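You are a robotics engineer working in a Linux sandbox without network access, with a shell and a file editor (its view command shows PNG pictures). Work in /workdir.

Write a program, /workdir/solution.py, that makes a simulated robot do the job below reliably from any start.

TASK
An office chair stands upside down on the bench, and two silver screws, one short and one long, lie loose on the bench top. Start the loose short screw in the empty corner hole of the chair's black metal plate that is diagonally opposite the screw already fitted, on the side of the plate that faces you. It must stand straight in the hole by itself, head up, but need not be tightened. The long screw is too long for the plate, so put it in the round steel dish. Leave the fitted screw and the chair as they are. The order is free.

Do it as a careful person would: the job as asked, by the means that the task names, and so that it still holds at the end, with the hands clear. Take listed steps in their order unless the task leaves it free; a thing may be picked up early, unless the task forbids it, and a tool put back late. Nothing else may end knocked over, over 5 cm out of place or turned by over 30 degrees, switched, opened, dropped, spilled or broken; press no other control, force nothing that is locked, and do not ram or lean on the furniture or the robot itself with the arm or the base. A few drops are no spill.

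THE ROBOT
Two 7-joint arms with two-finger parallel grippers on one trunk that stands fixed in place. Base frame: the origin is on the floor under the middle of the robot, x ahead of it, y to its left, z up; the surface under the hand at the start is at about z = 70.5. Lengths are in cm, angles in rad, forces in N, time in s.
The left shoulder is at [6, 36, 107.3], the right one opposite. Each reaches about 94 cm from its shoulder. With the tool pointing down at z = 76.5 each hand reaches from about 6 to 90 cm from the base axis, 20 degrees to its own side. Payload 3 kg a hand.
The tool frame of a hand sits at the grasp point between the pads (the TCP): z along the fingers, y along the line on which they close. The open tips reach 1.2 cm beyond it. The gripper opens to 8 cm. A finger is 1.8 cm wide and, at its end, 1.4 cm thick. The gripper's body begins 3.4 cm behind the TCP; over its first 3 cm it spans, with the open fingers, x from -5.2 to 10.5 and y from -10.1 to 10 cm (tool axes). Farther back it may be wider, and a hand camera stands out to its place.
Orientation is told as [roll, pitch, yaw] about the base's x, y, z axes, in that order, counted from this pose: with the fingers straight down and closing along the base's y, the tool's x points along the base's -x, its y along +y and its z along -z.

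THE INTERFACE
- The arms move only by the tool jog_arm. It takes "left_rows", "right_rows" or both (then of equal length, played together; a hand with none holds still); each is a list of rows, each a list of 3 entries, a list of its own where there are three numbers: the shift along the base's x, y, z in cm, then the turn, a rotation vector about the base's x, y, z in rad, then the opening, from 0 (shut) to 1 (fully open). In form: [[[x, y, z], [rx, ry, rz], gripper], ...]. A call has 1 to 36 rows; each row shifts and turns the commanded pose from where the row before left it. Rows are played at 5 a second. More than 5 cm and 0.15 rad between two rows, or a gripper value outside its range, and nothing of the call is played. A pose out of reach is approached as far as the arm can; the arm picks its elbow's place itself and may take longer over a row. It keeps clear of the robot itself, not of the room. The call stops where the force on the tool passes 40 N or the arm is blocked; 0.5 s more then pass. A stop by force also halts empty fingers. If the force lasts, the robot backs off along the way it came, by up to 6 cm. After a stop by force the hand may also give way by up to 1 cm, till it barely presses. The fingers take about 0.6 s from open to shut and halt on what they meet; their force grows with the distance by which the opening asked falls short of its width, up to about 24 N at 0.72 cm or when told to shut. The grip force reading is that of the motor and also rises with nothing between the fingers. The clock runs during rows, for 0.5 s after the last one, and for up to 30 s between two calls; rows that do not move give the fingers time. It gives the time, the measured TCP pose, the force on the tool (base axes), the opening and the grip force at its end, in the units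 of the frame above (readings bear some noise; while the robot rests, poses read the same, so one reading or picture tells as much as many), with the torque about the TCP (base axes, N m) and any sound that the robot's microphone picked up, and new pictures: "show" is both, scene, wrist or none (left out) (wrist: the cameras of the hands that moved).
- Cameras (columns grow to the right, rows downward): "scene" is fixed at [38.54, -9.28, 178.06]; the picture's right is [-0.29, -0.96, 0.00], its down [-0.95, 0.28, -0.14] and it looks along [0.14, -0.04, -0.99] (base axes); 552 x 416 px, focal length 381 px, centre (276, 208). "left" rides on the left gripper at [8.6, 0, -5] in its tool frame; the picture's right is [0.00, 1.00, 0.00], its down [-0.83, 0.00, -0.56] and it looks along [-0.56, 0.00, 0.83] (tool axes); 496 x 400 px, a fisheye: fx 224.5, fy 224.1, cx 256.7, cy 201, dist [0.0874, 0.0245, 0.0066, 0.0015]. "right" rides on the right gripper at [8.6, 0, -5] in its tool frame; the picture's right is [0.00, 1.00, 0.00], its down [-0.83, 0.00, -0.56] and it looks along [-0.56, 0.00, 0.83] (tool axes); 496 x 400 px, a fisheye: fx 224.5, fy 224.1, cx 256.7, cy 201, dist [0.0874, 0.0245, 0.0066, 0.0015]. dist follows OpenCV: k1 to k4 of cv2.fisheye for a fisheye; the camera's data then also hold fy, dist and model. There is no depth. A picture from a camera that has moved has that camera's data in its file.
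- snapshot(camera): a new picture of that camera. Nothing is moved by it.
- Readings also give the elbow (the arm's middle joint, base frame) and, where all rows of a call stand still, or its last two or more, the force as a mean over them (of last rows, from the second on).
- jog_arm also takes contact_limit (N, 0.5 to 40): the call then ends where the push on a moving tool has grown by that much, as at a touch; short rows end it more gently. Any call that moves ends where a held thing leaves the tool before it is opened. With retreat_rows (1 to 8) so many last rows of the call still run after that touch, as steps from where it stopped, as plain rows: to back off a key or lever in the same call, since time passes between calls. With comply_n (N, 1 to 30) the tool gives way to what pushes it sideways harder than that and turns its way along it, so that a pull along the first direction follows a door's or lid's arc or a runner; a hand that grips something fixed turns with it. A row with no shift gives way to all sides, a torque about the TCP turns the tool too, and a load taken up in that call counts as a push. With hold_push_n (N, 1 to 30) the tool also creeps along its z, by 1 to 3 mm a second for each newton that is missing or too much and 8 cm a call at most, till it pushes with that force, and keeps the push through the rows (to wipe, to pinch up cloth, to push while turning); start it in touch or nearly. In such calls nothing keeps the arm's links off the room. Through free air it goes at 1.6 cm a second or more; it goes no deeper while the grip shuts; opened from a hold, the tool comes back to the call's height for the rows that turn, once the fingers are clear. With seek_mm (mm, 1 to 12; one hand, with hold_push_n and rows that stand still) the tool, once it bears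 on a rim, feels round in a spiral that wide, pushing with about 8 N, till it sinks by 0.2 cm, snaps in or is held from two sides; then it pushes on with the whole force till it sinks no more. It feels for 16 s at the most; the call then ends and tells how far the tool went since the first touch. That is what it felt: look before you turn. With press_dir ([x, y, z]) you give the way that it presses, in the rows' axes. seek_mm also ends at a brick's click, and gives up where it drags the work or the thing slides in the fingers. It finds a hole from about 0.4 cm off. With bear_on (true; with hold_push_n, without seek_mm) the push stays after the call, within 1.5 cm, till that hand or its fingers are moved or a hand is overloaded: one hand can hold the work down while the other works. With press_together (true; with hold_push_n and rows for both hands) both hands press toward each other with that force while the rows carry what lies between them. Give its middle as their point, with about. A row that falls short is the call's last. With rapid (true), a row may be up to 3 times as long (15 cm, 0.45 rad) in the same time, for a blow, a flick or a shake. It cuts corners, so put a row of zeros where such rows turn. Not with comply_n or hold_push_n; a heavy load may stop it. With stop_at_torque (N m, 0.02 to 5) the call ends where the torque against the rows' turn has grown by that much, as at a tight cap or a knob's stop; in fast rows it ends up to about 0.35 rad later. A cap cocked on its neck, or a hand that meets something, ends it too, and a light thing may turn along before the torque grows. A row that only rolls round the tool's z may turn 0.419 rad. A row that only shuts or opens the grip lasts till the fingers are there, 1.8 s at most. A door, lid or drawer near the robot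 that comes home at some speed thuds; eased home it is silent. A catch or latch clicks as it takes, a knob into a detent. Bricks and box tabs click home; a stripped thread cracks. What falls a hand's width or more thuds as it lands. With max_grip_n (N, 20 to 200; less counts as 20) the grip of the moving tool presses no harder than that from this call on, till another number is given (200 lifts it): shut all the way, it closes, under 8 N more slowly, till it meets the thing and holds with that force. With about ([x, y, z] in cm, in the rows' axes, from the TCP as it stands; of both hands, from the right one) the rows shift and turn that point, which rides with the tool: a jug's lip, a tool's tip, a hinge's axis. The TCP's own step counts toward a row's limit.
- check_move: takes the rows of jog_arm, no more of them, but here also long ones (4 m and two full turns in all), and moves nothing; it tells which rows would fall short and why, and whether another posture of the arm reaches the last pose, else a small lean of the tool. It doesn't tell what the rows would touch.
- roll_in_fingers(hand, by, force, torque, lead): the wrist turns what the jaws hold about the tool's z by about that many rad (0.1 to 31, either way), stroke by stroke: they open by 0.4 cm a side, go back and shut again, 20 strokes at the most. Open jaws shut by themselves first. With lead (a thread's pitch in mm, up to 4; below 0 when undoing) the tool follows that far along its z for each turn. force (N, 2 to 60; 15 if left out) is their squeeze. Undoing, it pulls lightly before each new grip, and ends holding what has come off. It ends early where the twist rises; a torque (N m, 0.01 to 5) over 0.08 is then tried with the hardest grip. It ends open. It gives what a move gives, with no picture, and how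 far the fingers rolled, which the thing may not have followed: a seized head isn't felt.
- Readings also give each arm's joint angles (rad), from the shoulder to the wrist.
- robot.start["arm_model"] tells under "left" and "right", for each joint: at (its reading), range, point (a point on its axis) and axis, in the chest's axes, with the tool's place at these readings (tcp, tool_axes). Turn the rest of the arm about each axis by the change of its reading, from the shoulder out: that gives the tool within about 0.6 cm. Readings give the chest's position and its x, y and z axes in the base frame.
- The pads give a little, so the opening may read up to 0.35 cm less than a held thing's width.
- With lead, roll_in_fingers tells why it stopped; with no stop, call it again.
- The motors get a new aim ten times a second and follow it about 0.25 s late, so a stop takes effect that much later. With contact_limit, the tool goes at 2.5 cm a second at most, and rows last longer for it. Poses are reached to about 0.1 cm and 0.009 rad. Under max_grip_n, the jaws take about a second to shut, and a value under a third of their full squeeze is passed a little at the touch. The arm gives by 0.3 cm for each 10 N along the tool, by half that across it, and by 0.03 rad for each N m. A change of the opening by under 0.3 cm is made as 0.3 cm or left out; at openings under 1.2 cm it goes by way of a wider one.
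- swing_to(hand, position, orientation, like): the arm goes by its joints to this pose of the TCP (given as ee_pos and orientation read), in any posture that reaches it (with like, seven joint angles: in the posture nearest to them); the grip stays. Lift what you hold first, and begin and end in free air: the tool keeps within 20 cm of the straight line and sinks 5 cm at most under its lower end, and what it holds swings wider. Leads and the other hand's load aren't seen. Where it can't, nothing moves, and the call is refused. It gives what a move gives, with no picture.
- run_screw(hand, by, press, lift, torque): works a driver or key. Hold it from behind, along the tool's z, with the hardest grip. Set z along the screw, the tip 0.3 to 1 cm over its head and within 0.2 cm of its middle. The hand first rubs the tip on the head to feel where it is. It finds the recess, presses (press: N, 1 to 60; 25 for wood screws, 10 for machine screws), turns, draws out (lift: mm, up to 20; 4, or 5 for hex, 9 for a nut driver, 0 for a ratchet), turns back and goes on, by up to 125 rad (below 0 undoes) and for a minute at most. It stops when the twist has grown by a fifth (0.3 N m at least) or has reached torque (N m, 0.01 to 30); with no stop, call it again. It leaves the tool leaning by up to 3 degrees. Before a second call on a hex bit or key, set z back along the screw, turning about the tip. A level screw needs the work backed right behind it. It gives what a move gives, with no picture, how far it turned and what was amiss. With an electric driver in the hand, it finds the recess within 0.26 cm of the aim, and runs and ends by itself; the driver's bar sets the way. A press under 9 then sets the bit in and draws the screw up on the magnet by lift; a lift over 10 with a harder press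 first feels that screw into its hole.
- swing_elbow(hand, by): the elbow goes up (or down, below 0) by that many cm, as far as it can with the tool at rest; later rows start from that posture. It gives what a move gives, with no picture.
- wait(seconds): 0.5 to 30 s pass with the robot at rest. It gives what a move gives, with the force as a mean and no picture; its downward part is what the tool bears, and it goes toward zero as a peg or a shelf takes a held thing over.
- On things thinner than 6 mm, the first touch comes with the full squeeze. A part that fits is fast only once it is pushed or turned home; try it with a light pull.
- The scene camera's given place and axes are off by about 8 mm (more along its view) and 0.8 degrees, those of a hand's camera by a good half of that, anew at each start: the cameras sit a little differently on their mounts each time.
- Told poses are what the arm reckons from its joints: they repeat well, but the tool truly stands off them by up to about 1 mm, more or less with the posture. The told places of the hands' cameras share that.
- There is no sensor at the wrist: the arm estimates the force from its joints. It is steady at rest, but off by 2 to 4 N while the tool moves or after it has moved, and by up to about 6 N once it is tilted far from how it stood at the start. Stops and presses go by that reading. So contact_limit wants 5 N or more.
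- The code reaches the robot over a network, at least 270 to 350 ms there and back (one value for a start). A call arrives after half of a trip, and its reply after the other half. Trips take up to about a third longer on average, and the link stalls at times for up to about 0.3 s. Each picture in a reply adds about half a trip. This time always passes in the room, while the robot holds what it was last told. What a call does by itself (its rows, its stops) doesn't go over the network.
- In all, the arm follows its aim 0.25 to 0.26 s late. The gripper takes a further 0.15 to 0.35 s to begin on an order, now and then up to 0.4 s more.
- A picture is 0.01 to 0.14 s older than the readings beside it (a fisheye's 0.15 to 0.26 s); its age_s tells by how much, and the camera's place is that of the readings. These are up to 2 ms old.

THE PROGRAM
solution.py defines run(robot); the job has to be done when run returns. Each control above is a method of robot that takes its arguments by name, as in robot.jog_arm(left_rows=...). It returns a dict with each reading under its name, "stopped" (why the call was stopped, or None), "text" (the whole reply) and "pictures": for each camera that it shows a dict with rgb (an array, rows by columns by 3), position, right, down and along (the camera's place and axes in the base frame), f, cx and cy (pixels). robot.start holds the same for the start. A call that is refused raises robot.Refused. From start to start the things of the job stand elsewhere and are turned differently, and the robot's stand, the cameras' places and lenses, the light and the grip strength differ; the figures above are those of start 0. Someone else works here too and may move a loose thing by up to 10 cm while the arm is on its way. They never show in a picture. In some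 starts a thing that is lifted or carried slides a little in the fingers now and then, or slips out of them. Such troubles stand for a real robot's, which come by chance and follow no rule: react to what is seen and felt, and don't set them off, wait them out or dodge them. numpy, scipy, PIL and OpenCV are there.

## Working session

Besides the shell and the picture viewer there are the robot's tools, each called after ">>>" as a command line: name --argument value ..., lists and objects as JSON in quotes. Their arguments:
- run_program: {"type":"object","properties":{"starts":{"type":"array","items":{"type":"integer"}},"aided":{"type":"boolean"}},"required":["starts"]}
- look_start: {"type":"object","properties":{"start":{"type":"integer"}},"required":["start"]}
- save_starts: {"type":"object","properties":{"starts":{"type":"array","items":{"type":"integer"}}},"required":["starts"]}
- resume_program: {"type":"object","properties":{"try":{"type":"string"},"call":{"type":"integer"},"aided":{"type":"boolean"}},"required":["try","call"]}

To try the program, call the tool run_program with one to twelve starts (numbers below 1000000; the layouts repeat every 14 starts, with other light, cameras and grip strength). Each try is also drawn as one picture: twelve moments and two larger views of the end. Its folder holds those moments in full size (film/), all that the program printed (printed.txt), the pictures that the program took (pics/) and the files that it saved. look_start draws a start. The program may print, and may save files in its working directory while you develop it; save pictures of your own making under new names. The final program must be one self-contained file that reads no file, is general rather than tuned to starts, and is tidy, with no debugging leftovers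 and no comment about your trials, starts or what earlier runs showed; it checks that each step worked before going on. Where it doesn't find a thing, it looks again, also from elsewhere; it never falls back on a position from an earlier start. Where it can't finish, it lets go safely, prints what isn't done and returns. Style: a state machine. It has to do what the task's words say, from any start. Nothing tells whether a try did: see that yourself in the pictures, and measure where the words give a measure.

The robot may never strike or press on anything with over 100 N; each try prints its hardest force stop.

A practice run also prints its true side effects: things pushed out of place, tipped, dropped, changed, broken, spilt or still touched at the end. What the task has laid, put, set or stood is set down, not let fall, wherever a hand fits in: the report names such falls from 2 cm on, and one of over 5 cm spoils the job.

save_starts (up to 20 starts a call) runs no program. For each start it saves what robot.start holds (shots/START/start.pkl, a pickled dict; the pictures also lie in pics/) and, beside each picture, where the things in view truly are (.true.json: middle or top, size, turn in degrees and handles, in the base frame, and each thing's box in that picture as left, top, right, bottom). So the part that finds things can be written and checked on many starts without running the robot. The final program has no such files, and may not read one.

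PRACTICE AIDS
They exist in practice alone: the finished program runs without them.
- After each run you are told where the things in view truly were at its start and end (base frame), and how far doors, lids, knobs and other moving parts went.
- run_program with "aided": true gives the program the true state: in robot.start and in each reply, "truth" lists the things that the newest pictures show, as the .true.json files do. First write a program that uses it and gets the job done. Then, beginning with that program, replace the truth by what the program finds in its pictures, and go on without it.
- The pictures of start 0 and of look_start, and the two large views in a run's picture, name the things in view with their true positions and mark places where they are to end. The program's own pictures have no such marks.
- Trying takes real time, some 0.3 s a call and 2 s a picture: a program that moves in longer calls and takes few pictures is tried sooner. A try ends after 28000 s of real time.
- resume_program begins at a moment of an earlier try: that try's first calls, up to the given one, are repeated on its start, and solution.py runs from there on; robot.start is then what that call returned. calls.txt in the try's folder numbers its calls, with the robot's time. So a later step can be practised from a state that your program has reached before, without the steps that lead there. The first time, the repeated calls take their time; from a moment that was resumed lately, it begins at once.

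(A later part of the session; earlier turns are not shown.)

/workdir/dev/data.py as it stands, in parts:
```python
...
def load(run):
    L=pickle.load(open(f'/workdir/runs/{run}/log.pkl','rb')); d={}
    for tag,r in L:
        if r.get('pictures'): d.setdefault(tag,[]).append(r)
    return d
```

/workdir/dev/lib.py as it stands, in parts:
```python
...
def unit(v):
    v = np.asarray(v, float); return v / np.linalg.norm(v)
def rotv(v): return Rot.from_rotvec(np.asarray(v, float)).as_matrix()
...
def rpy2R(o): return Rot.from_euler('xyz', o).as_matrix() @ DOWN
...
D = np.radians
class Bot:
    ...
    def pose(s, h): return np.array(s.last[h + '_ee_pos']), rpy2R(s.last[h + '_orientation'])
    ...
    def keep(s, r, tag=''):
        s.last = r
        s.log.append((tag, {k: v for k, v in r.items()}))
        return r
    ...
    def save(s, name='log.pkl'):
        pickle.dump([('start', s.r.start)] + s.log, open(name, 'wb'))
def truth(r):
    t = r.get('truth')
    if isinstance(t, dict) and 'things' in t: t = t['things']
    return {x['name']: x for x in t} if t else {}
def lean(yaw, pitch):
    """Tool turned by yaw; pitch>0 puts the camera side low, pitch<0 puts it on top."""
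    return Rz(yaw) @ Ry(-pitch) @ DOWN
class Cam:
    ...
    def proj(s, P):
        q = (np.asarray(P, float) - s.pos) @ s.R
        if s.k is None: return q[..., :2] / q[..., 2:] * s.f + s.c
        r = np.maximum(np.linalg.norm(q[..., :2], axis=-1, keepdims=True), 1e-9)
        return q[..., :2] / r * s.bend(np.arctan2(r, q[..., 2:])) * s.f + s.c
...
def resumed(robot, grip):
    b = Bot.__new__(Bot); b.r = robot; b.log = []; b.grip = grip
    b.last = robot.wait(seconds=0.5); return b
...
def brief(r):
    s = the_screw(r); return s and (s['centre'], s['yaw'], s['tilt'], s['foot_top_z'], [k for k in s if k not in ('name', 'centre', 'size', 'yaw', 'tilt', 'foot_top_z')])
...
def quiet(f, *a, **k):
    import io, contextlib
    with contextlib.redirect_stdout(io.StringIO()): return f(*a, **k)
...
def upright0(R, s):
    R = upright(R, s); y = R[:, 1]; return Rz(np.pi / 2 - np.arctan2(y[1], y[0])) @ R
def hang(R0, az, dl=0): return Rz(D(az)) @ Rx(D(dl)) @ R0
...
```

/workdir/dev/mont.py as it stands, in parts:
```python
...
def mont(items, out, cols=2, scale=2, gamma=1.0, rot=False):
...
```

```bash
cd /workdir; cat dev/exp17.py; echo ------; cat dev/exp18.py; echo -----; cat dev/data.py dev/mont.py; nproc; free -g
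```

```text
def run(robot):
    b = resumed(robot, {'left': 1, 'right': 0})
    H = np.array([85.47, 1.04, 78.0]); c = np.array([0.295, -0.048, 1.797]); s = unit([0.514, -0.029, 0.857])
    try:
        R0 = upright0(lean(0, D(31)), s); tip = c + 1.3 * s; g = c - 0.95 * s; R = hang(R0, 40)
        for off in ([0, 0.05], [0, 0], [0, .1], [-.07, 0.05], [.07, .07], [-.07, .07], [.07, -.07], [-.07, -.07]):
            q = H + [off[0], off[1], 0.5] - R @ tip
            quiet(b.go, 'right', q + [0, 0, 0.6], R, still=1); quiet(settle, b, 'right', q + [0, 0, 0.45], R)
            r = quiet(b.go, 'right', q - [0, 0, 0.4], R, still=2, step=0.1, contact_limit=5, show='wrist')
            t, Q = b.pose('right'); e = t + Q @ tip - H; print('PECK', off, 'tip', e, brief(r))
            if e[2] < 0.25: break
        head = H + [0, 0, 2.3]
        R0 = lean(0, D(36))
        for a in (40, 55, 65, 73, 78, 78): arc2(b, head, g, R0, a, lim=71.5)
        kw = dict(hold_push_n=3, press_dir=[0, 0, -1])
        for a in [78, 70, 60, 50, 40, 30, 20, 10, 0, -9, -18, -26]: arc2(b, head, g, R0, a, lim=71.5, gain=0.6, **kw)
        pull_test(b)
    finally:
        b.save()
------
def both(b, pl, Rl, pr, Rr, g=None, tag='', **kw):
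    n = max(len(b.rows('left', pl, Rl)), len(b.rows('right', pr, Rr)))
    L = b.rows('left', pl, Rl, n=n, g=g); R = b.rows('right', pr, Rr, n=n, g=g)
    z = lambda h: [[[0, 0, 0], [0, 0, 0], b.grip[h]]] * 2
    return b.keep(b.r.jog_arm(left_rows=L + z('left'), right_rows=R + z('right'), **kw), tag)
def run(robot):
    b = Bot(robot); T = truth(robot.start)
    import io, contextlib
    out = io.StringIO()
    try:
      with contextlib.redirect_stdout(out):
        pl, pr = np.array([36., 30, 90]), np.array([36., -20, 90])
        r = both(b, pl, lean(0, D(-15)), pr, lean(0, D(-15)), 1, 'cal', show='both'); T.update(truth(r))
        for g in (0.55, 0.17):
            b.grip = {'left': g, 'right': g}; rows = [[[0, 0, 0], [0, 0, 0], g]] * 4
            b.keep(robot.jog_arm(left_rows=rows, right_rows=rows, show='wrist'), 'cal')
        both(b, np.array([30., 45, 95]), DOWN, np.array([38., 5, 88]), lean(0, D(-15)), 1, 'survey', show='wrist')
        r = b.go('right', [52, -16, 94], lean(D(30), D(15)), still=2, show='wrist', tag='chair'); T.update(truth(r))
        H = np.array(T['near right plate hole']['top'])
        b.go('right', H + [-16, -9, 12], lean(D(30), D(10)), still=2, show='wrist', tag='chair2', contact_limit=15)
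        b.go('right', H + [-4, -2, 9], lean(D(28), D(22)), still=2, show='wrist', tag='B0', contact_limit=15)
        b.go('right', H + [-0.5, -0.5, 7], lean(D(45), D(30)), still=2, show='wrist', tag='B1', contact_limit=15)
        b.go('right', H + [-0.7, 0, 7], lean(D(5), D(30)), still=2, show='wrist', tag='B2', contact_limit=15)
        b.go('right', H + [-22, -12, 10], lean(D(30), D(0)), tag='back')
        b.go('right', H + [-22, -12, 9], lean(D(120), D(0)), tag='turn')
        b.go('right', H + [-20, -8, 9], lean(D(175), D(-30)), tag='turn')
        b.go('right', H + [-8, -1, 8], lean(D(180), D(-40)), still=2, show='wrist', tag='T0', contact_limit=15)
        b.go('right', H + [-3, 0, 3.5], lean(D(180), D(-45)), still=2, show='wrist', tag='T1', contact_limit=15)
        b.go('right', H + [-1, 0, 3.2], lean(D(175), D(-48)), still=2, show='wrist', tag='T2', contact_limit=15)
        b.go('right', H + [-20, -8, 9], lean(D(175), D(-30)), tag='back')
        S = np.array(T['short screw']['centre']) if T['short screw']['centre'][0] < 70 else H + [-31.6, 2.5, -7]
        b.go('right', S + [-1, 0, 8], lean(D(149), D(-30)), still=2, show='wrist', tag='S0', g=0.4)
        b.go('right', S + [-1.2, 0.7, 3], lean(D(149), D(-45)), still=2, show='wrist', tag='S1', g=0.4)
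    finally:
        b.save(); open('out.txt', 'w').write(out.getvalue())
-----
import sys; sys.path.insert(0,'/workdir/dev')
from lib import *
from mont import mont
import glob
def load(run):
    L=pickle.load(open(f'/workdir/runs/{run}/log.pkl','rb')); d={}
    for tag,r in L:
        if r.get('pictures'): d.setdefault(tag,[]).append(r)
    return d
import sys, numpy as np, cv2
from PIL import Image
def mont(items, out, cols=2, scale=2, gamma=1.0, rot=False):
    ims=[]
    for it in items:
        f,box=(it,None) if not isinstance(it,tuple) else it
        a=np.array(Image.open(f).convert('RGB')) if isinstance(f,str) else f
        if box: 
            a=np.array(Image.fromarray(a).crop(tuple(int(v) for v in box)))
        a=cv2.resize(a,None,fx=scale,fy=scale,interpolation=cv2.INTER_CUBIC)
        if rot: a=a[::-1,::-1]
        ims.append(((a/255.)**gamma*255).astype('uint8'))
    H=max(a.shape[0] for a in ims);W=max(a.shape[1] for a in ims)
    rows=(len(ims)+cols-1)//cols
    M=np.zeros((rows*H,cols*W,3),'uint8')
    for i,a in enumerate(ims): M[i//cols*H:i//cols*H+a.shape[0],i%cols*W:i%cols*W+a.shape[1]]=a
    Image.fromarray(M).save(out)
2
               total        used        free      shared  buff/cache   available
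Mem:               3           0           3           0           0           3
Swap:              0           0           0
```

```bash
cd /workdir; cat > /tmp/m1.py <<'E'
import sys; sys.path.insert(0,'/workdir/dev')
from data import *
d=load('033_start0')
for k,v in d.items(): print(k,[list(r['pictures']) for r in v])
it=[d[t][0]['pictures']['right']['rgb'] for t in ['chair','chair2','T0','T1','T2','S1']]
mont(it,'/tmp/a.png',cols=3,scale=1.3)
print(d['T1'][0]['truth'])
print({k:v for k,v in d['T1'][0]['pictures']['right'].items() if k!='rgb'})
E
python /tmp/m1.py
```

```text
start [['scene', 'right', 'left']]
cal [['scene', 'right', 'left'], ['right', 'left'], ['right', 'left']]
survey [['right', 'left']]
chair [['right']]
chair2 [['right']]
B0 [['right']]
B1 [['right']]
B2 [['right']]
T0 [['right']]
T1 [['right']]
T2 [['right']]
S0 [['right']]
S1 [['right']]
[{'name': 'short screw', 'centre': [53.9, 3.6, 71.0], 'size': [1.3, 1.3, 2.6], 'yaw': -90.0, 'tilt': 81, 'foot_top_z': [70.0, 72.0]}, {'name': 'near right plate hole', 'top': [85.5, 1.1, 78.0], 'size': [0.7, 0.7], 'yaw': -90.0}, {'name': 'long screw', 'centre': [53.5, 17.6, 71.0], 'size': [1.3, 1.3, 3.4], 'yaw': -90.0, 'tilt': 84, 'foot_top_z': [70.0, 72.0]}, {'name': 'screw dish', 'centre': [36.5, -28.1, 71.8], 'size': [13.8, 13.8, 2.6], 'yaw': 105.0, 'tilt': 0, 'foot_top_z': [70.5, 73.1]}, {'name': 'tension knob', 'centre': [94.5, 5.2, 85.2], 'handles': [[94.5, 4.9, 86.4]], 'moves': 'turns', 'axis': [-0.05, 0.22, -0.97], 'pivot': [94.3, 6.2, 80.7], 'now': 360.0, 'shut_open': [0.0, 1440.0]}, {'name': 'tilt housing', 'centre': [93.1, 11.8, 84.0], 'moves': 'turns', 'axis': [-0.98, -0.21, 0.0], 'pivot': [93.2, 11.2, 80.6], 'now': -0.0, 'shut_open': [0.0, 12.0]}, {'name': 'tilt mechanism', 'centre': [92.8, 13.1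, 80.3], 'size': [22.7, 21.6, 3.5], 'yaw': -78.0, 'tilt': 0, 'foot_top_z': [78.5, 82.0]}, {'name': 'chair seat', 'centre': [94.4, 14.2, 74.5], 'size': [51.8, 50.2, 8.0], 'yaw': -90.0, 'tilt': 0, 'foot_top_z': [70.5, 78.5]}, {'name': 'height lever', 'centre': [101.9, 16.9, 84.5], 'handles': [[103.2, 18.3, 86.0]], 'moves': 'turns', 'axis': [-0.21, 0.98, 0.0], 'pivot': [96.0, 15.4, 81.1], 'now': -0.0, 'shut_open': [0.0, 12.0]}, {'name': 'short screw', 'centre': [96.4, 24.2, 77.9], 'size': [1.3, 1.3, 2.6], 'yaw': -70.0, 'tilt': 0, 'foot_top_z': [76.6, 79.2]}, {'name': 'gas lift', 'centre': [92.9, 12.5, 106.1], 'moves': 'slides', 'axis': [0.0, 0.0, 1.0], 'now': -0.0, 'shut_open': [-10.0, 0.0]}, {'name': 'red screwdriver', 'centre': [88.8, 29.0, 80.0], 'size': [3.0, 3.0, 21.5], 'yaw': -175.0, 'tilt': 90, 'foot_top_z': [78.5, 81.5]}, {'name': 'five-star base', 'centre': [92.9, 12.5, 112.1], 'moves': 'turns', 'axis': [0.0, 0.0, 1.0], 'pivot': [92.9, 12.5, 108.6], 'now': -0.0, 'shut_open': [0.0, 360.0]}, {'name': 'castor socket', 'centre': [85.7, -16.7, 113.5], 'moves': 'turns', 'axis': [0.0, 0.0, 1.0], 'pivot': [85.7, -16.7, 114.6], 'now': 0.0, 'shut_open': [0.0, 360.0]}, {'name': 'castor', 'centre': [63.0, 8.6, 116.7], 'size': [5.4, 4.6, 8.1], 'yaw': -90.0, 'tilt': 0, 'foot_top_z': [112.6, 120.7]}]
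{'position': array([84.93,  1.15, 91.11]), 'right': array([-0.002, -1.   , -0.003]), 'down': array([-0.981,  0.002, -0.193]), 'along': array([ 0.193,  0.002, -0.981]), 'f': 224.5, 'cx': 256.7, 'cy': 201.0, 'fy': 224.1, 'dist': array([0.087, 0.025, 0.007, 0.002]), 'model': 'fisheye', 'age_s': 0.249}
```

View /tmp/a.png

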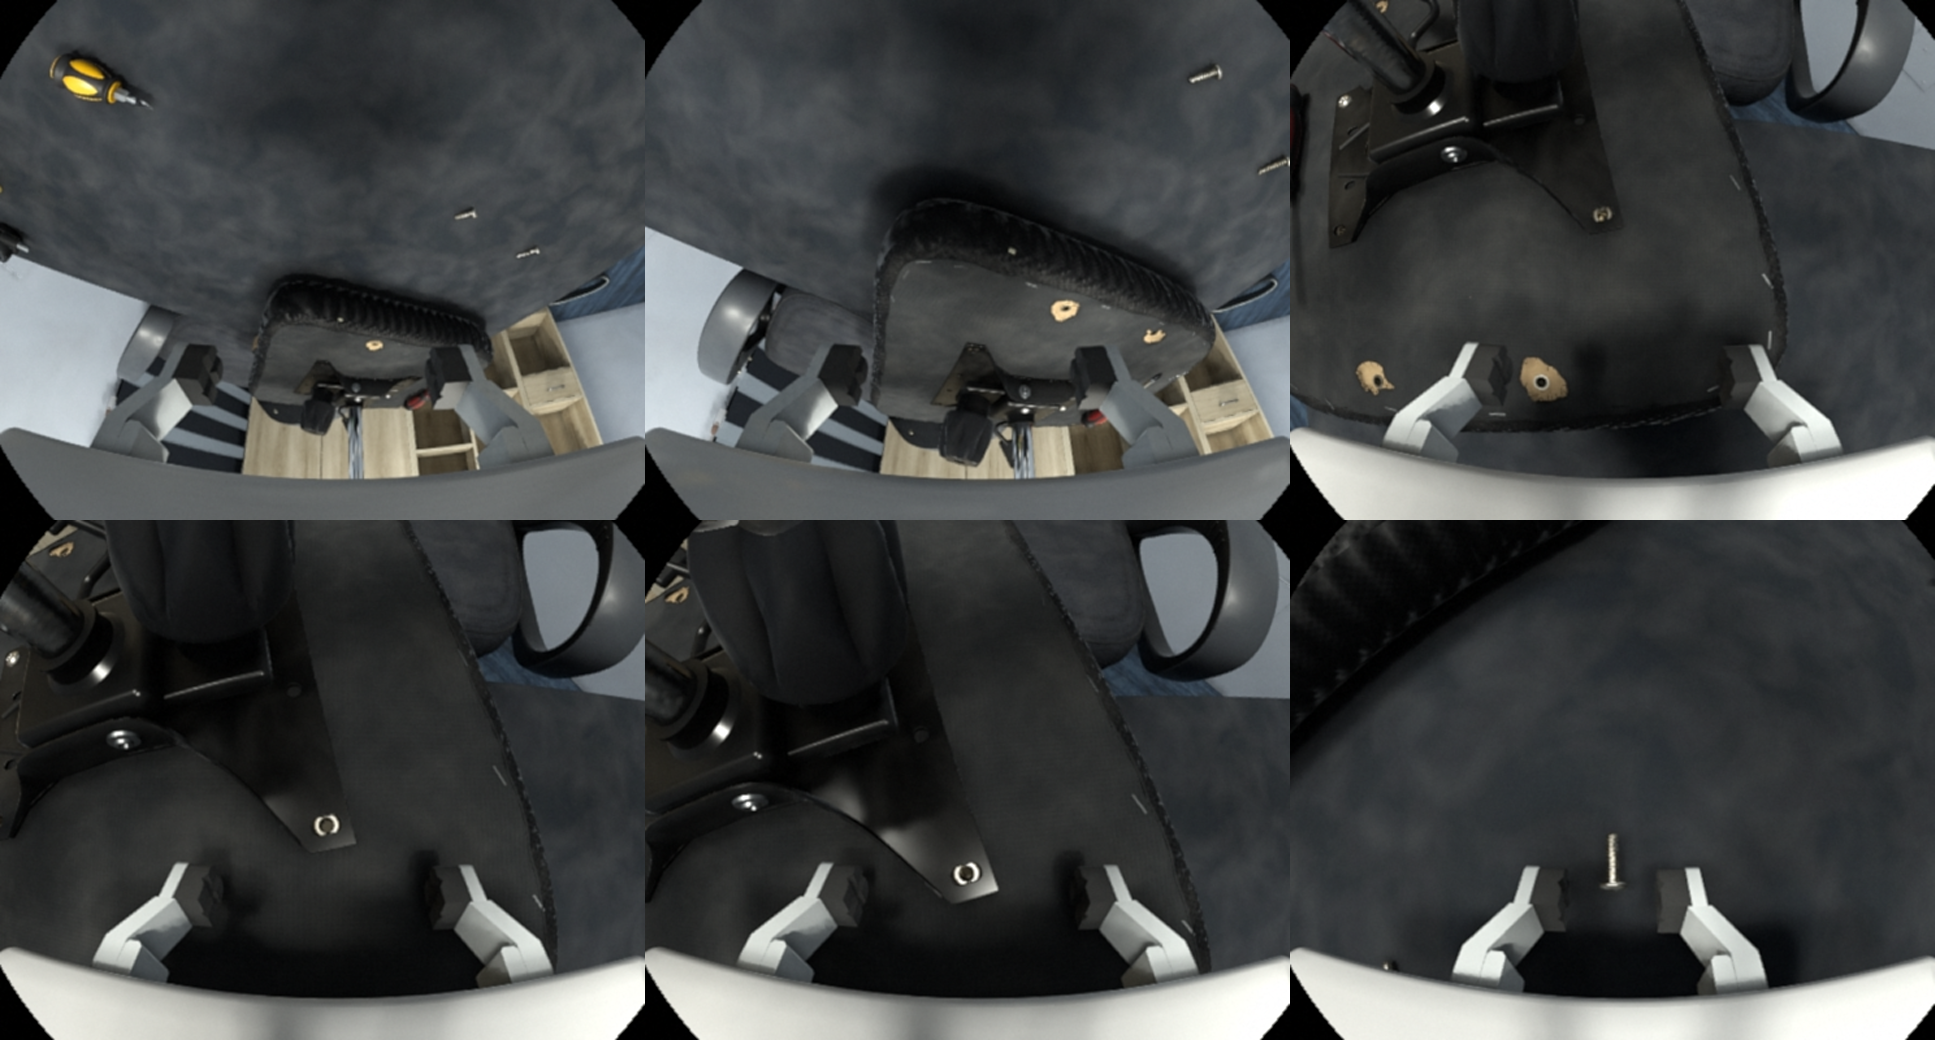

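View /workdir/start0/pics/000_scene.png

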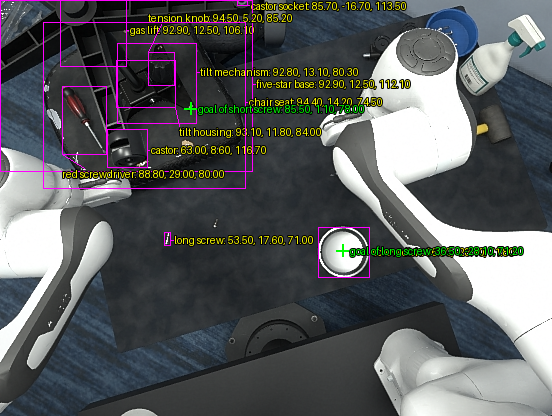

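```bash
cd /workdir; cat > dev/exp19.py <<'E'
def run(robot):
    b = resumed(robot, {'left': 1, 'right': 0})
    H = np.array([85.47, 1.04, 78.0]); c = np.array([0.295, -0.048, 1.797]); s = unit([0.514, -0.029, 0.857])
    try:
        R0 = upright0(lean(0, D(31)), s); tip = c + 1.3 * s; g = c - 0.95 * s; R = hang(R0, 40)
        for off in ([0, 0.05], [0, 0], [0, .1], [-.07, 0.05], [.07, .07], [-.07, .07], [.07, -.07], [-.07, -.07]):
            q = H + [off[0], off[1], 0.5] - R @ tip
            quiet(b.go, 'right', q + [0, 0, 0.6], R, still=1); quiet(settle, b, 'right', q + [0, 0, 0.45], R)
            r = quiet(b.go, 'right', q - [0, 0, 0.4], R, still=2, step=0.1, contact_limit=5, show='wrist')
            t, Q = b.pose('right'); e = t + Q @ tip - H; print('PECK', off, 'tip', e, brief(r))
            if e[2] < 0.25: break
        er = np.array([np.cos(D(40)), np.sin(D(40)), 0]); p0, _ = b.pose('right')
        for sg, n in ((1, 9), (-1, 18), (1, 9)):
            for i in range(n):
                r = b.keep(robot.jog_arm(right_rows=[[list(er * 0.1 * sg), [0, 0, 0], 0]] + [[[0, 0, 0], [0, 0, 0], 0]] * 3, show='wrist'))
                p, Q = b.pose('right'); F = np.array(r['right_wrist_force']); x = brief(r)
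                print('d %.2f z %.2f Fr %.1f Fz %.1f' % ((p - p0) @ er, p[2] - p0[2], F @ er, F[2]), x and (x[0], x[2]))
                if abs(F @ er) > 10: break
    finally:
        b.save()
E
cat dev/lib.py dev/exp19.py > solution.py
```

```text
(no output)
```

>>> resume_program --try "runs/029_start0" --call 24 --aided true

```text
start 0: the program ran to its end; ended at 117 s after 40 calls; force stops 0; side effects: screw short is still touched; picture: runs/034_start0/film.png
truly, at the start (base frame, cm): short screw middle [53.9, 3.6, 71.0], turned -90.0 degrees; near right plate hole top [85.5, 1.1, 78.0], turned -90.0 degrees; long screw middle [53.5, 17.6, 71.0], turned -90.0 degrees; screw dish middle [36.5, -28.1, 71.8], turned 105.0 degrees; castor middle [63.0, 8.6, 116.7], turned -90.0 degrees; castor socket middle [85.7, -16.7, 113.5], turned to 0.0 degrees (shut 0.0, open 360.0); gas lift middle [92.9, 12.5, 106.1], slid to -0.0 (shut -10.0, open 0.0); stubby screwdriver middle [57.7, -35.9, 72.1], turned 87.0 degrees; five-star base middle [92.9, 12.5, 112.1], turned to -0.0 degrees (shut 0.0, open 360.0); tilt housing middle [93.1, 11.8, 84.0], turned to -0.0 degrees (shut 0.0, open 12.0); red screwdriver middle [88.8, 29.0, 80.0], turned -175.0 degrees; tilt mechanism middle [92.8, 13.1, 80.3], turned -78.0 degrees; tension knob middle [94.5, 5.2, 85.2], turned to 360.0 degrees (shut 0.0, open 1440.0); chair seat middle [94.4, 14.2, 74.5], turned -90.0 degrees; lint roller middle [68.5, -62.1, 73.1], turned -86.0 degrees
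truly, at the end (base frame, cm): short screw middle [85.5, 1.1, 79.4], turned -159.0 degrees; near right plate hole top [85.5, 1.1, 78.0], turned -90.0 degrees; long screw middle [53.5, 17.6, 71.0], turned -90.0 degrees; screw dish middle [36.5, -28.1, 71.8], turned 105.0 degrees; tension knob middle [94.5, 5.2, 85.2], turned to 360.0 degrees (shut 0.0, open 1440.0); tilt housing middle [93.1, 11.8, 84.0], turned to -0.0 degrees (shut 0.0, open 12.0); tilt mechanism middle [92.8, 13.1, 80.3], turned -78.0 degrees; chair seat middle [94.4, 14.2, 74.5], turned -90.0 degrees; height lever middle [101.9, 16.9, 84.5], turned to -0.0 degrees (shut 0.0, open 12.0); gas lift middle [92.9, 12.5, 106.1], slid to -0.01 (shut -10.0, open 0.0); red screwdriver middle [88.8, 29.0, 80.0], turned -175.0 degrees; five-star base middle [92.9, 12.5, 112.0], turned to -0.0 degrees (shut 0.0, open 360.0); castor socket middle [85.6, -16.7, 113.5], turned to -0.0 degrees (shut 0.0, open 360.0); castor middle [63.0, 8.6, 116.7], turned -90.0 degrees
truly, parts that move: castor socket turns from 0 (shut) to 360 (open) degrees: 0 at the start, 0 to 0 on the way, -0 at the end; gas lift slides from -100 (shut) to 0 (open) mm: -0 at the start, -0.1 to -0 on the way, -0.1 at the end; five-star base turns from 0 (shut) to 360 (open) degrees: -0 at the start, -0 to -0 on the way, -0 at the end; tilt housing turns from 0 (shut) to 12 (open) degrees: -0 at the start, -0 to -0 on the way, -0 at the end; tension knob turns from 0 (shut) to 1440 (open) degrees: 360 at the start, 360 to 360 on the way, 360 at the end; height lever turns from 0 (shut) to 12 (open) degrees: -0 at the start, -0 to -0 on the way, -0 at the end
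PECK [0, 0.05] tip [0.033 0.068 0.106] ([85.5, 1.1, 79.4], -158.0, 0, [78.1, 80.7], [])
d 0.10 z 0.00 Fr -1.9 Fz -0.4 ([85.5, 1.2, 79.4], 2)
d 0.19 z 0.01 Fr -2.3 Fz -0.4 ([85.6, 1.2, 79.4], 5)
d 0.30 z 0.00 Fr -2.1 Fz 0.1 ([85.6, 1.2, 79.4], 9)
d 0.30 z 0.00 Fr -2.1 Fz 0.2 ([85.6, 1.2, 79.4], 9)
d 0.41 z 0.06 Fr -1.5 Fz 0.5 ([85.7, 1.2, 79.5], 13)
d 0.52 z -0.02 Fr -1.6 Fz 1.5 ([85.7, 1.2, 79.4], 17)
d 0.54 z -0.02 Fr -5.9 Fz 1.3 ([85.7, 1.3, 79.4], 17)
d 0.59 z -0.01 Fr -8.0 Fz 1.9 ([85.7, 1.3, 79.4], 19)
d 0.68 z -0.02 Fr -10.3 Fz 1.5 ([85.7, 1.3, 79.5], 21)
d 0.71 z -0.01 Fr -6.2 Fz 0.7 ([85.8, 1.3, 79.5], 22)
d 0.71 z 0.00 Fr -0.9 Fz 0.0 ([85.8, 1.3, 79.5], 22)
d 0.66 z 0.02 Fr 2.8 Fz 1.4 ([85.7, 1.3, 79.5], 21)
d 0.53 z -0.07 Fr 0.7 Fz -0.1 ([85.7, 1.2, 79.4], 17)
d 0.43 z -0.05 Fr 1.1 Fz -0.2 ([85.6, 1.2, 79.4], 14)
d 0.35 z -0.09 Fr -0.1 Fz -1.4 ([85.6, 1.2, 79.3], 12)
d 0.27 z -0.02 Fr 0.9 Fz 0.6 ([85.6, 1.1, 79.4], 9)
d 0.15 z -0.08 Fr 0.1 Fz -0.4 ([85.5, 1.1, 79.3], 6)
d 0.05 z -0.04 Fr 1.0 Fz -0.4 ([85.5, 1.1, 79.4], 4)
d -0.08 z -0.03 Fr 0.5 Fz 0.1 ([85.4, 1.0, 79.4], 1)
d -0.20 z -0.06 Fr 1.2 Fz -0.7 ([85.4, 1.0, 79.3], 3)
d -0.25 z -0.05 Fr 1.6 Fz -0.5 ([85.3, 1.0, 79.3], 4)
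d -0.37 z -0.06 Fr 0.2 Fz -0.2 ([85.3, 0.9, 79.4], 8)
d -0.46 z -0.03 Fr 1.2 Fz -0.9 ([85.3, 0.9, 79.4], 12)
d -0.57 z -0.01 Fr 1.3 Fz -1.1 ([85.2, 0.9, 79.4], 16)
d -0.61 z -0.01 Fr 4.9 Fz -1.4 ([85.2, 0.9, 79.4], 17)
d -0.65 z -0.02 Fr 7.9 Fz -1.2 ([85.2, 0.9, 79.4], 18)
d -0.69 z -0.01 Fr 8.2 Fz -1.4 ([85.2, 0.9, 79.4], 19)
d -0.72 z 0.01 Fr 5.6 Fz -1.1 ([85.2, 0.9, 79.4], 20)
d -0.71 z 0.01 Fr 0.3 Fz -1.1 ([85.2, 0.9, 79.5], 20)
d -0.67 z 0.02 Fr -2.7 Fz -1.0 ([85.2, 0.9, 79.5], 19)
d -0.52 z -0.09 Fr -1.5 Fz -0.9 ([85.3, 0.9, 79.3], 15)
d -0.42 z -0.09 Fr -2.4 Fz -0.2 ([85.3, 1.0, 79.3], 12)
d -0.35 z -0.06 Fr -1.7 Fz -1.1 ([85.3, 1.0, 79.3], 10)
d -0.23 z -0.09 Fr -2.5 Fz -1.4 ([85.4, 1.0, 79.3], 8)
d -0.10 z -0.03 Fr -1.3 Fz -0.9 ([85.5, 1.1, 79.4], 5)
d -0.05 z -0.03 Fr -2.3 Fz -0.9 ([85.5, 1.1, 79.4], 3)
```

```bash
cd /workdir; cat > /tmp/m1.py <<'E'
import sys; sys.path.insert(0,'/workdir/dev')
from data import *
it=[]
for s in (0,1,2):
    d=load(f'033_start{s}')
    it.append((d['S1'][0]['pictures']['right']['rgb'],(110,230,400,390)))
    it.append((d['T1'][0]['pictures']['right']['rgb'],(70,230,440,390)))
    print(d['S1'][0]['right_width'],d['T1'][0]['right_width'])
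mont(it,'/tmp/a.png',cols=2,scale=2.6,gamma=0.75)
E
python /tmp/m1.py
```

```text
3.24 7.96
3.17 7.99
3.23 7.98
```

View /tmp/a.png

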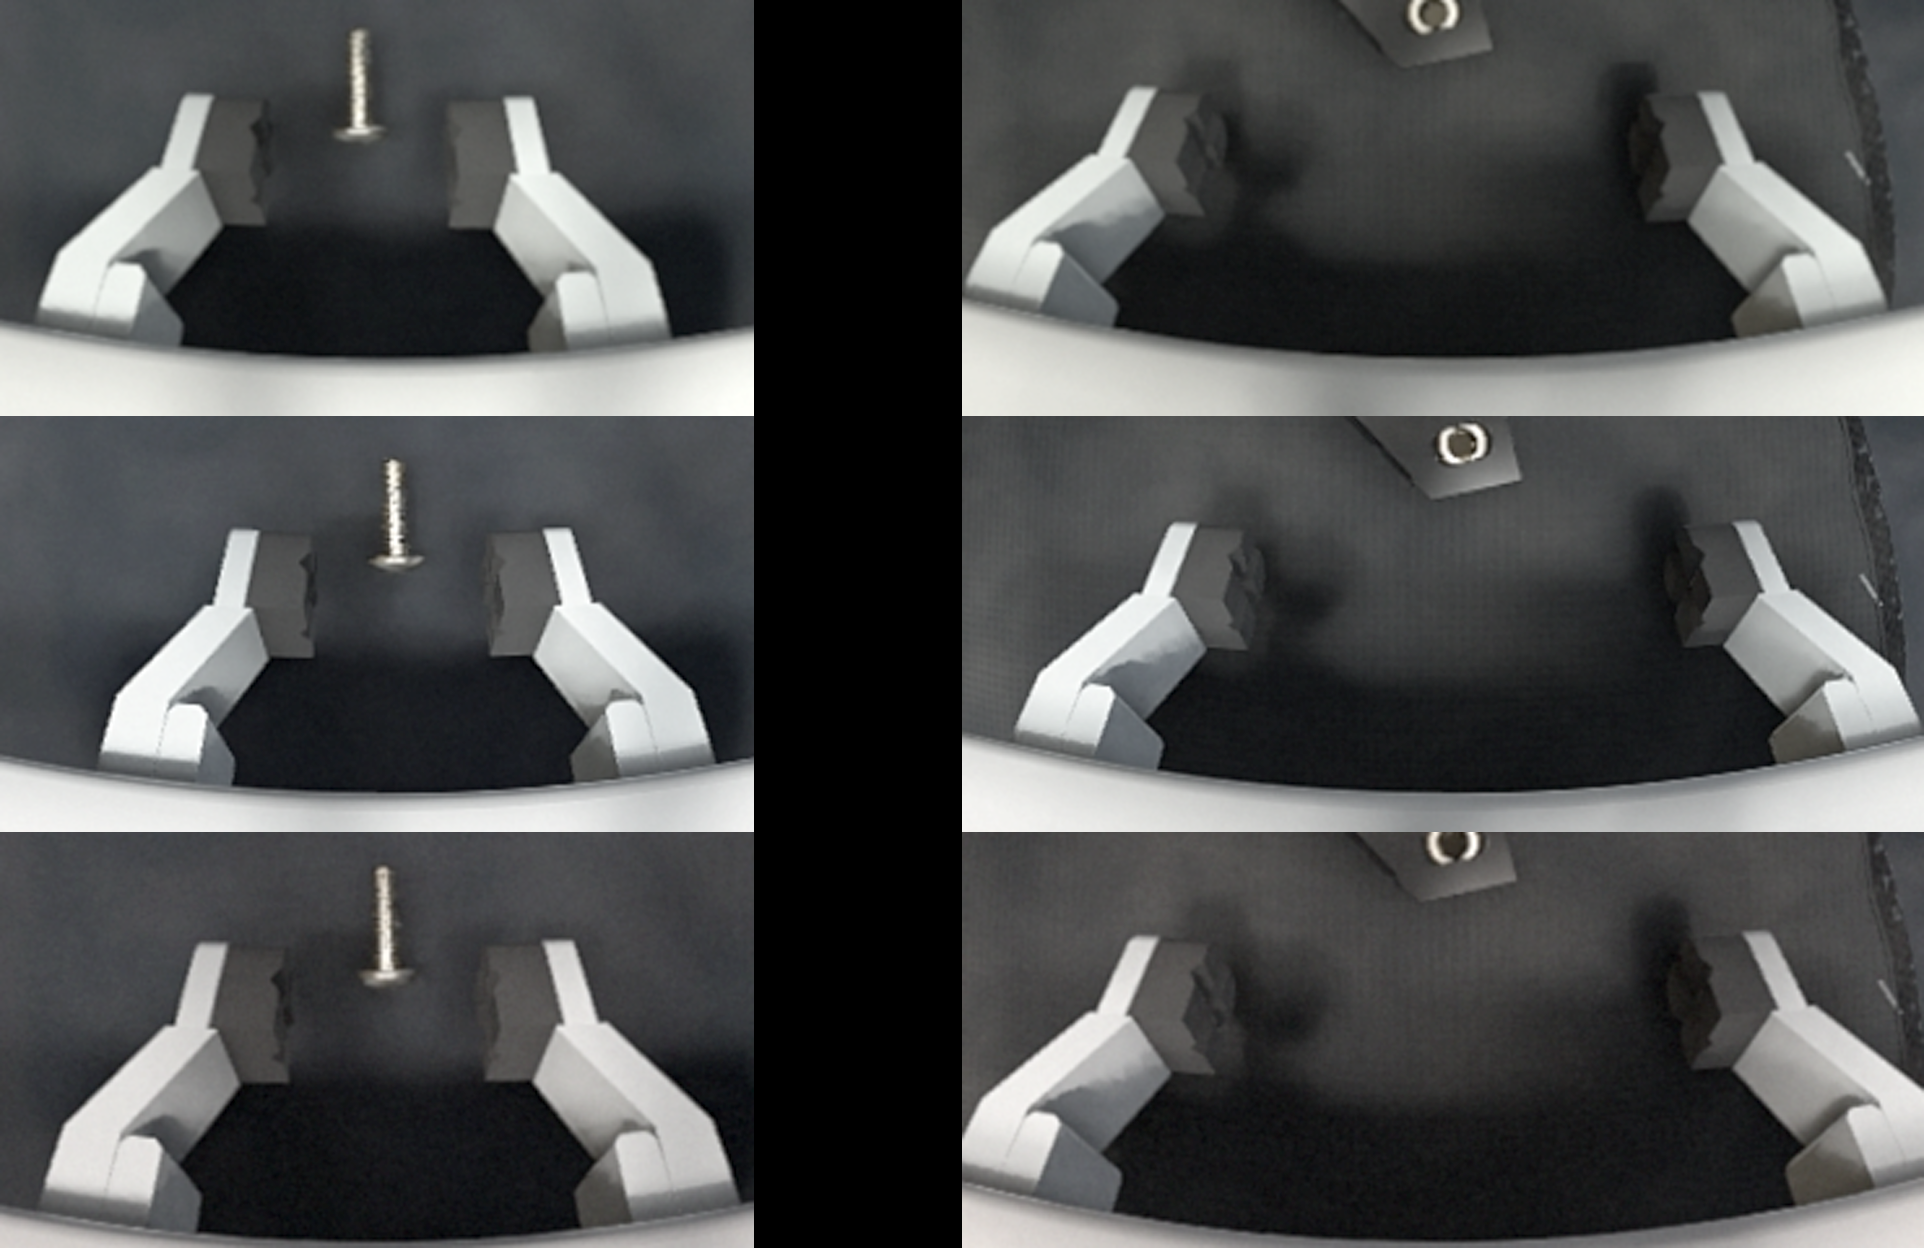

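```bash
cd /workdir; cat > dev/per1.py <<'E'
from data import *
from scipy.ndimage import map_coordinates, gaussian_filter
from scipy.optimize import least_squares
def grey(rgb): return np.asarray(rgb, np.float32).mean(2)
def sample(img, uv): return map_coordinates(img, [uv[..., 1], uv[..., 0]], order=3, mode='nearest', prefilter=True)
def pose(r, h='right'): return np.array(r[h + '_ee_pos']), rpy2R(r[h + '_orientation'])
def toolcam(r, h='right'):
    c = Cam(r['pictures'][h]); p, R = pose(r, h); c.pos = R.T @ (c.pos - p); c.R = R.T @ c.R; return c
def peak(v):
    i = int(np.clip(np.argmax(v), 1, len(v) - 2)); a, b, c = v[i - 1:i + 2]
    return i + (0.5 * (a - c) / (a - 2 * b + c) if a - 2 * b + c < 0 else 0)
def fingertip(c, g, width, side):
    """pixel of the middle of the white strip's end"""
    step = 0.02
    ys = side * (width / 2 + 1.15) + np.arange(-1.6, 1.6, step); zs = np.arange(2.8, -2.0, -step)
    Y, Z = np.meshgrid(ys, zs); P = np.stack([np.full_like(Y, 0.9), Y, Z], -1)
    uv = c.proj(P).astype(np.float32)
    im = cv2.remap(g, uv[..., 0], uv[..., 1], cv2.INTER_CUBIC)
    return im, ys, zs
if __name__ == '__main__':
    it = []
    for s in range(6):
        d = load(f'033_start{s}')
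        for tag, w in (('S1', 3.2), ('T1', 8)):
            r = d[tag][0]; c = toolcam(r); g = grey(c.rgb)
            if s == 0: print(c.pos, c.R)
            for side in (-1, 1):
                im, _, _ = fingertip(c, g, w, side); it.append(np.dstack([np.clip(im, 0, 255).astype('uint8')] * 3))
        T0 = {x['name']: x for x in d['start'][0]['truth']}
        for t in ('S0', 'S1'):
            print(s, t, [(x['name'], x['centre']) for x in d[t][0]['truth'] if x['name'] in ('short screw', 'long screw', 'screw dish') and x['centre'][0] < 75], T0.get('screw dish', {}).get('centre'))
    mont(it, '/tmp/a.png', cols=8, scale=1)
E
cd dev; python per1.py
```

```text
[ 8.54   0.038 -5.038] [[-0.001 -0.827 -0.562]
 [ 1.    -0.    -0.001]
 [ 0.001 -0.562  0.827]]
[ 8.549  0.001 -5.065] [[-0.    -0.827 -0.562]
 [ 1.    -0.001  0.   ]
 [-0.001 -0.562  0.827]]
0 S0 [('short screw', [53.9, 3.6, 71.0]), ('long screw', [53.5, 17.6, 71.0]), ('screw dish', [36.5, -28.1, 71.8])] [36.5, -28.1, 71.8]
0 S1 [('short screw', [53.9, 3.6, 71.0]), ('long screw', [53.5, 17.6, 71.0]), ('screw dish', [36.5, -28.1, 71.8])] [36.5, -28.1, 71.8]
1 S0 [('short screw', [48.9, 3.6, 71.0]), ('long screw', [48.5, 17.6, 71.0]), ('screw dish', [33.6, -27.8, 71.8])] [33.6, -27.8, 71.8]
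1 S1 [('short screw', [48.9, 3.6, 71.0]), ('long screw', [48.5, 17.6, 71.0]), ('screw dish', [33.6, -27.8, 71.8])] [33.6, -27.8, 71.8]
2 S0 [('short screw', [48.9, -6.4, 71.0]), ('long screw', [48.5, 7.6, 71.0]), ('screw dish', [35.4, -20.5, 71.8])] [35.4, -20.5, 71.8]
2 S1 [('short screw', [48.9, -6.4, 71.0]), ('long screw', [48.5, 7.6, 71.0]), ('screw dish', [35.4, -20.5, 71.8])] [35.4, -20.5, 71.8]
3 S0 [('short screw', [53.9, 3.6, 71.0]), ('long screw', [53.5, 17.6, 71.0]), ('screw dish', [42.0, -29.6, 71.8])] [42.0, -29.6, 71.8]
3 S1 [('short screw', [53.9, 3.6, 71.0]), ('long screw', [53.5, 17.6, 71.0]), ('screw dish', [42.0, -29.6, 71.8])] [42.0, -29.6, 71.8]
4 S0 [('short screw', [53.9, -6.4, 71.0]), ('long screw', [53.5, 7.6, 71.0]), ('screw dish', [38.8, -27.3, 71.8])] [38.8, -27.3, 71.8]
4 S1 [('short screw', [53.9, -6.4, 71.0]), ('long screw', [53.5, 7.6, 71.0]), ('screw dish', [38.8, -27.3, 71.8])] [38.8, -27.3, 71.8]
5 S0 [('short screw', [48.9, 8.6, 71.0]), ('long screw', [48.5, 22.6, 71.0]), ('screw dish', [38.8, -26.8, 71.8])] [38.8, -26.8, 71.8]
5 S1 [('short screw', [48.9, 8.6, 71.0]), ('long screw', [48.5, 22.6, 71.0]), ('screw dish', [38.8, -26.8, 71.8])] [38.8, -26.8, 71.8]
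```

View /tmp/a.png

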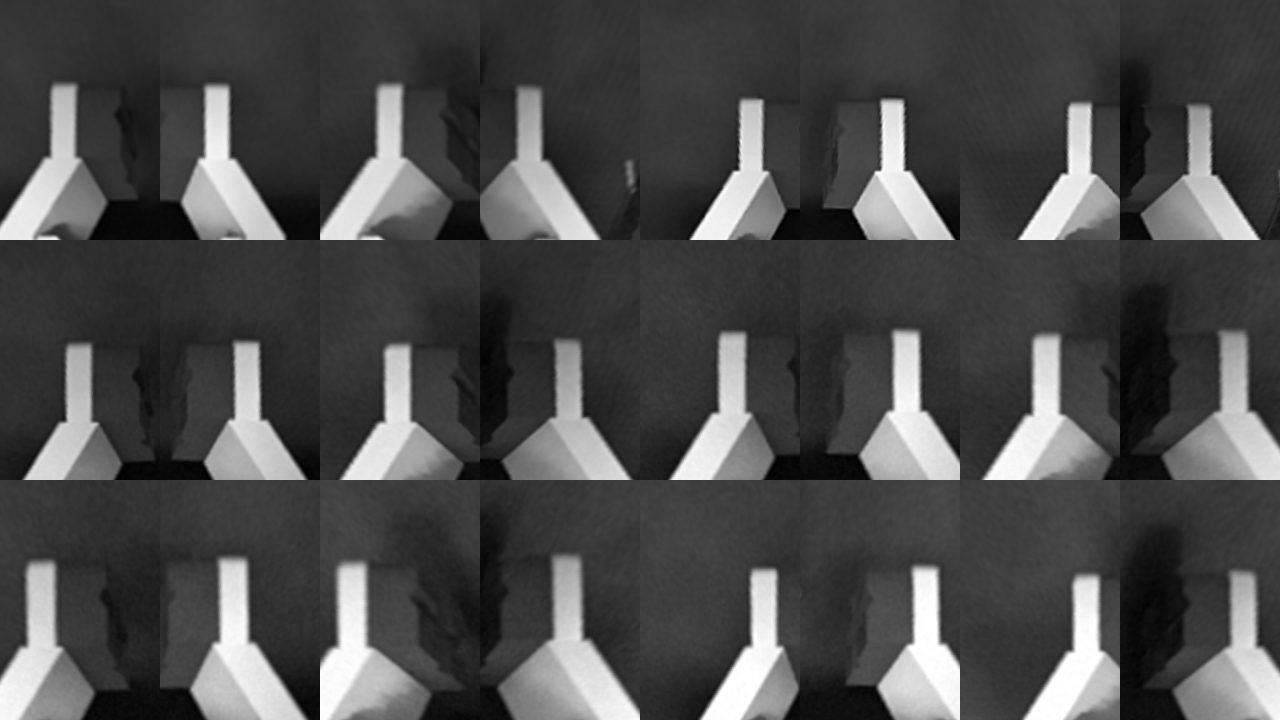

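```bash
cd /workdir; cat > dev/per1.py <<'E'
from data import *
from scipy.ndimage import map_coordinates, gaussian_filter, gaussian_filter1d
from scipy.optimize import least_squares
def grey(rgb): return np.asarray(rgb, np.float32).mean(2)
def pose(r, h='right'): return np.array(r[h + '_ee_pos']), rpy2R(r[h + '_orientation'])
def toolcam(r, h='right'):
    c = Cam(r['pictures'][h]); p, R = pose(r, h); c.pos = R.T @ (c.pos - p); c.R = R.T @ c.R; return c
def peak(v):
    i = int(np.clip(np.argmax(v), 1, len(v) - 2)); a, b, c = v[i - 1:i + 2]
    return i + (0.5 * (a - c) / (a - 2 * b + c) if a - 2 * b + c < 0 else 0)
def patch(c, img, o, ex, ey, xs, ys):
    P = np.asarray(o) + xs[None, :, None] * np.asarray(ex) + ys[:, None, None] * np.asarray(ey)
    uv = c.proj(P).astype(np.float32)
    return cv2.remap(img, uv[..., 0], uv[..., 1], cv2.INTER_CUBIC)
TIP = np.array([0.9, 1.15, 1.2])
def fingertip(c, g, width, side):
    step = 0.02; o = TIP * [1, side, 1] + [0, side * width / 2, 0]
    xs = np.arange(-1.8, 1.8, step); ys = np.arange(-2.0, 2.8, step)
    im = patch(c, g, o, [0, 1, 0], [0, 0, -1], xs, ys)
    t = np.zeros((80, 65), np.float32); t[25:, 20:45] = 1
    sc = cv2.matchTemplate(im, t, cv2.TM_CCOEFF_NORMED); j, i = np.unravel_index(np.argmax(sc), sc.shape)
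    across = gaussian_filter1d(im[j + 35:j + 75, i:i + 65].mean(0), 2.5, order=1)
    along = gaussian_filter1d(im[j:j + 50, i + 27:i + 38].mean(1), 2.5, order=1)
    x = xs[i] + step * (peak(across) + peak(-across)) / 2; y = ys[j] + step * peak(along)
    return c.proj(o + [0, x, -y]), sc.max(), (x, y, step * (peak(-across) - peak(across)))
def calibrate(rs, h='right', free=6):
    c0 = toolcam(rs[0][0], h); c0.pos = np.array([8.55, 0.02, -5.05]); P = []; U = []
    for r, w in rs:
        g = grey(r['pictures'][h]['rgb'])
        for side in (-1, 1):
            uv, s, _ = fingertip(c0, g, w, side); P.append(TIP * [1, side, 1] + [0, side * w / 2, 0]); U.append(uv)
    P = np.array(P); U = np.array(U); p0, R0 = c0.pos.copy(), c0.R.copy()
    def res(v):
        c0.pos = p0 + v[:3]; c0.R = rotv(v[3:]) @ R0
        return np.r_[((c0.proj(P) - U) / 0.2).ravel(), v[:3] / 0.4, v[3:] / 0.006]
    f = least_squares(res, np.zeros(6)); res(f.x)
    return c0.pos, c0.R, f
def worldcam(r, cal, h='right'):
    c = Cam(r['pictures'][h]); p, R = pose(r, h); c.pos = p + R @ cal[0]; c.R = R @ cal[1]; return c
if __name__ == '__main__':
    it = []
    for s in range(6):
        d = load(f'033_start{s}')
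        cal = calibrate([(d['S1'][0], 3.2), (d['S0'][0], 3.2), (d['T1'][0], 8), (d['T0'][0], 8)])
        print(s, cal[2].x[:3], np.degrees(cal[2].x[3:]), 'res px', np.round(cal[2].fun[:16] * .2, 2))
        T = truth(d['start'][0]); S = np.array([x['centre'] for x in d['S1'][0]['truth'] if x['name'] == 'short screw' and x['centre'][0] < 70][0])
        for tag in ('survey', 'S0', 'S1'):
            c = worldcam(d[tag][0], cal); a = D(-31); e = np.array([np.cos(a), np.sin(a), 0]); n = np.array([-e[1], e[0], 0])
            xs = np.arange(-2.5, 2.5, 0.02); ys = np.arange(-1.5, 1.5, 0.02)
            im = patch(c, c.rgb, S, e - [0, 0, .156], n, xs, ys); im[75, ::4] = [255, 0, 0]; im[::4, 125] = [255, 0, 0]; im[::4, 125 - 47] = [0, 255, 0]; it.append(im)
    mont(it, '/tmp/a.png', cols=6, scale=1.2)
E
cd dev; python per1.py
```

```text
0 [ 0.27   0.448 -0.109] [ 0.143  0.011 -0.013] res px [ 0.77  0.2  -0.69  0.15  0.92 -0.24 -0.86 -0.32 -0.52  0.02  0.42 -0.03 -0.53  0.06  0.5   0.16]
1 [ 0.604 -0.359 -0.017] [-0.003  0.047 -0.032] res px [ 0.06  0.2  -0.08  0.12  0.21 -0.4  -0.23 -0.25 -0.07  0.08  0.04 -0.07 -0.1   0.11  0.17  0.21]
2 [-0.184 -0.057  0.543] [-0.315  0.039  0.285] res px [ 0.63  0.19 -0.61  0.06  0.73 -0.38 -0.74 -0.14 -0.41  0.02  0.36 -0.03 -0.41  0.12  0.46  0.17]
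3 [-0.339 -0.221  0.57 ] [0.044 0.029 0.557] res px [ 0.05  0.17  0.02  0.07  0.16 -0.22 -0.05  0.06 -0.09 -0.05 -0.04 -0.09 -0.08  0.02  0.    0.02]
4 [-0.652  0.364  0.691] [-0.558  0.016  0.201] res px [ 0.51  0.35 -0.57  0.18  0.82 -0.58 -0.76 -0.31 -0.37  0.01  0.35 -0.01 -0.43  0.16  0.48  0.21]
5 [ 0.07  -0.8    0.252] [-0.339  0.03   0.312] res px [ 0.26  0.27 -0.32  0.08  0.4  -0.35 -0.43 -0.02 -0.17 -0.04  0.17 -0.11 -0.21  0.05  0.29  0.12]
```

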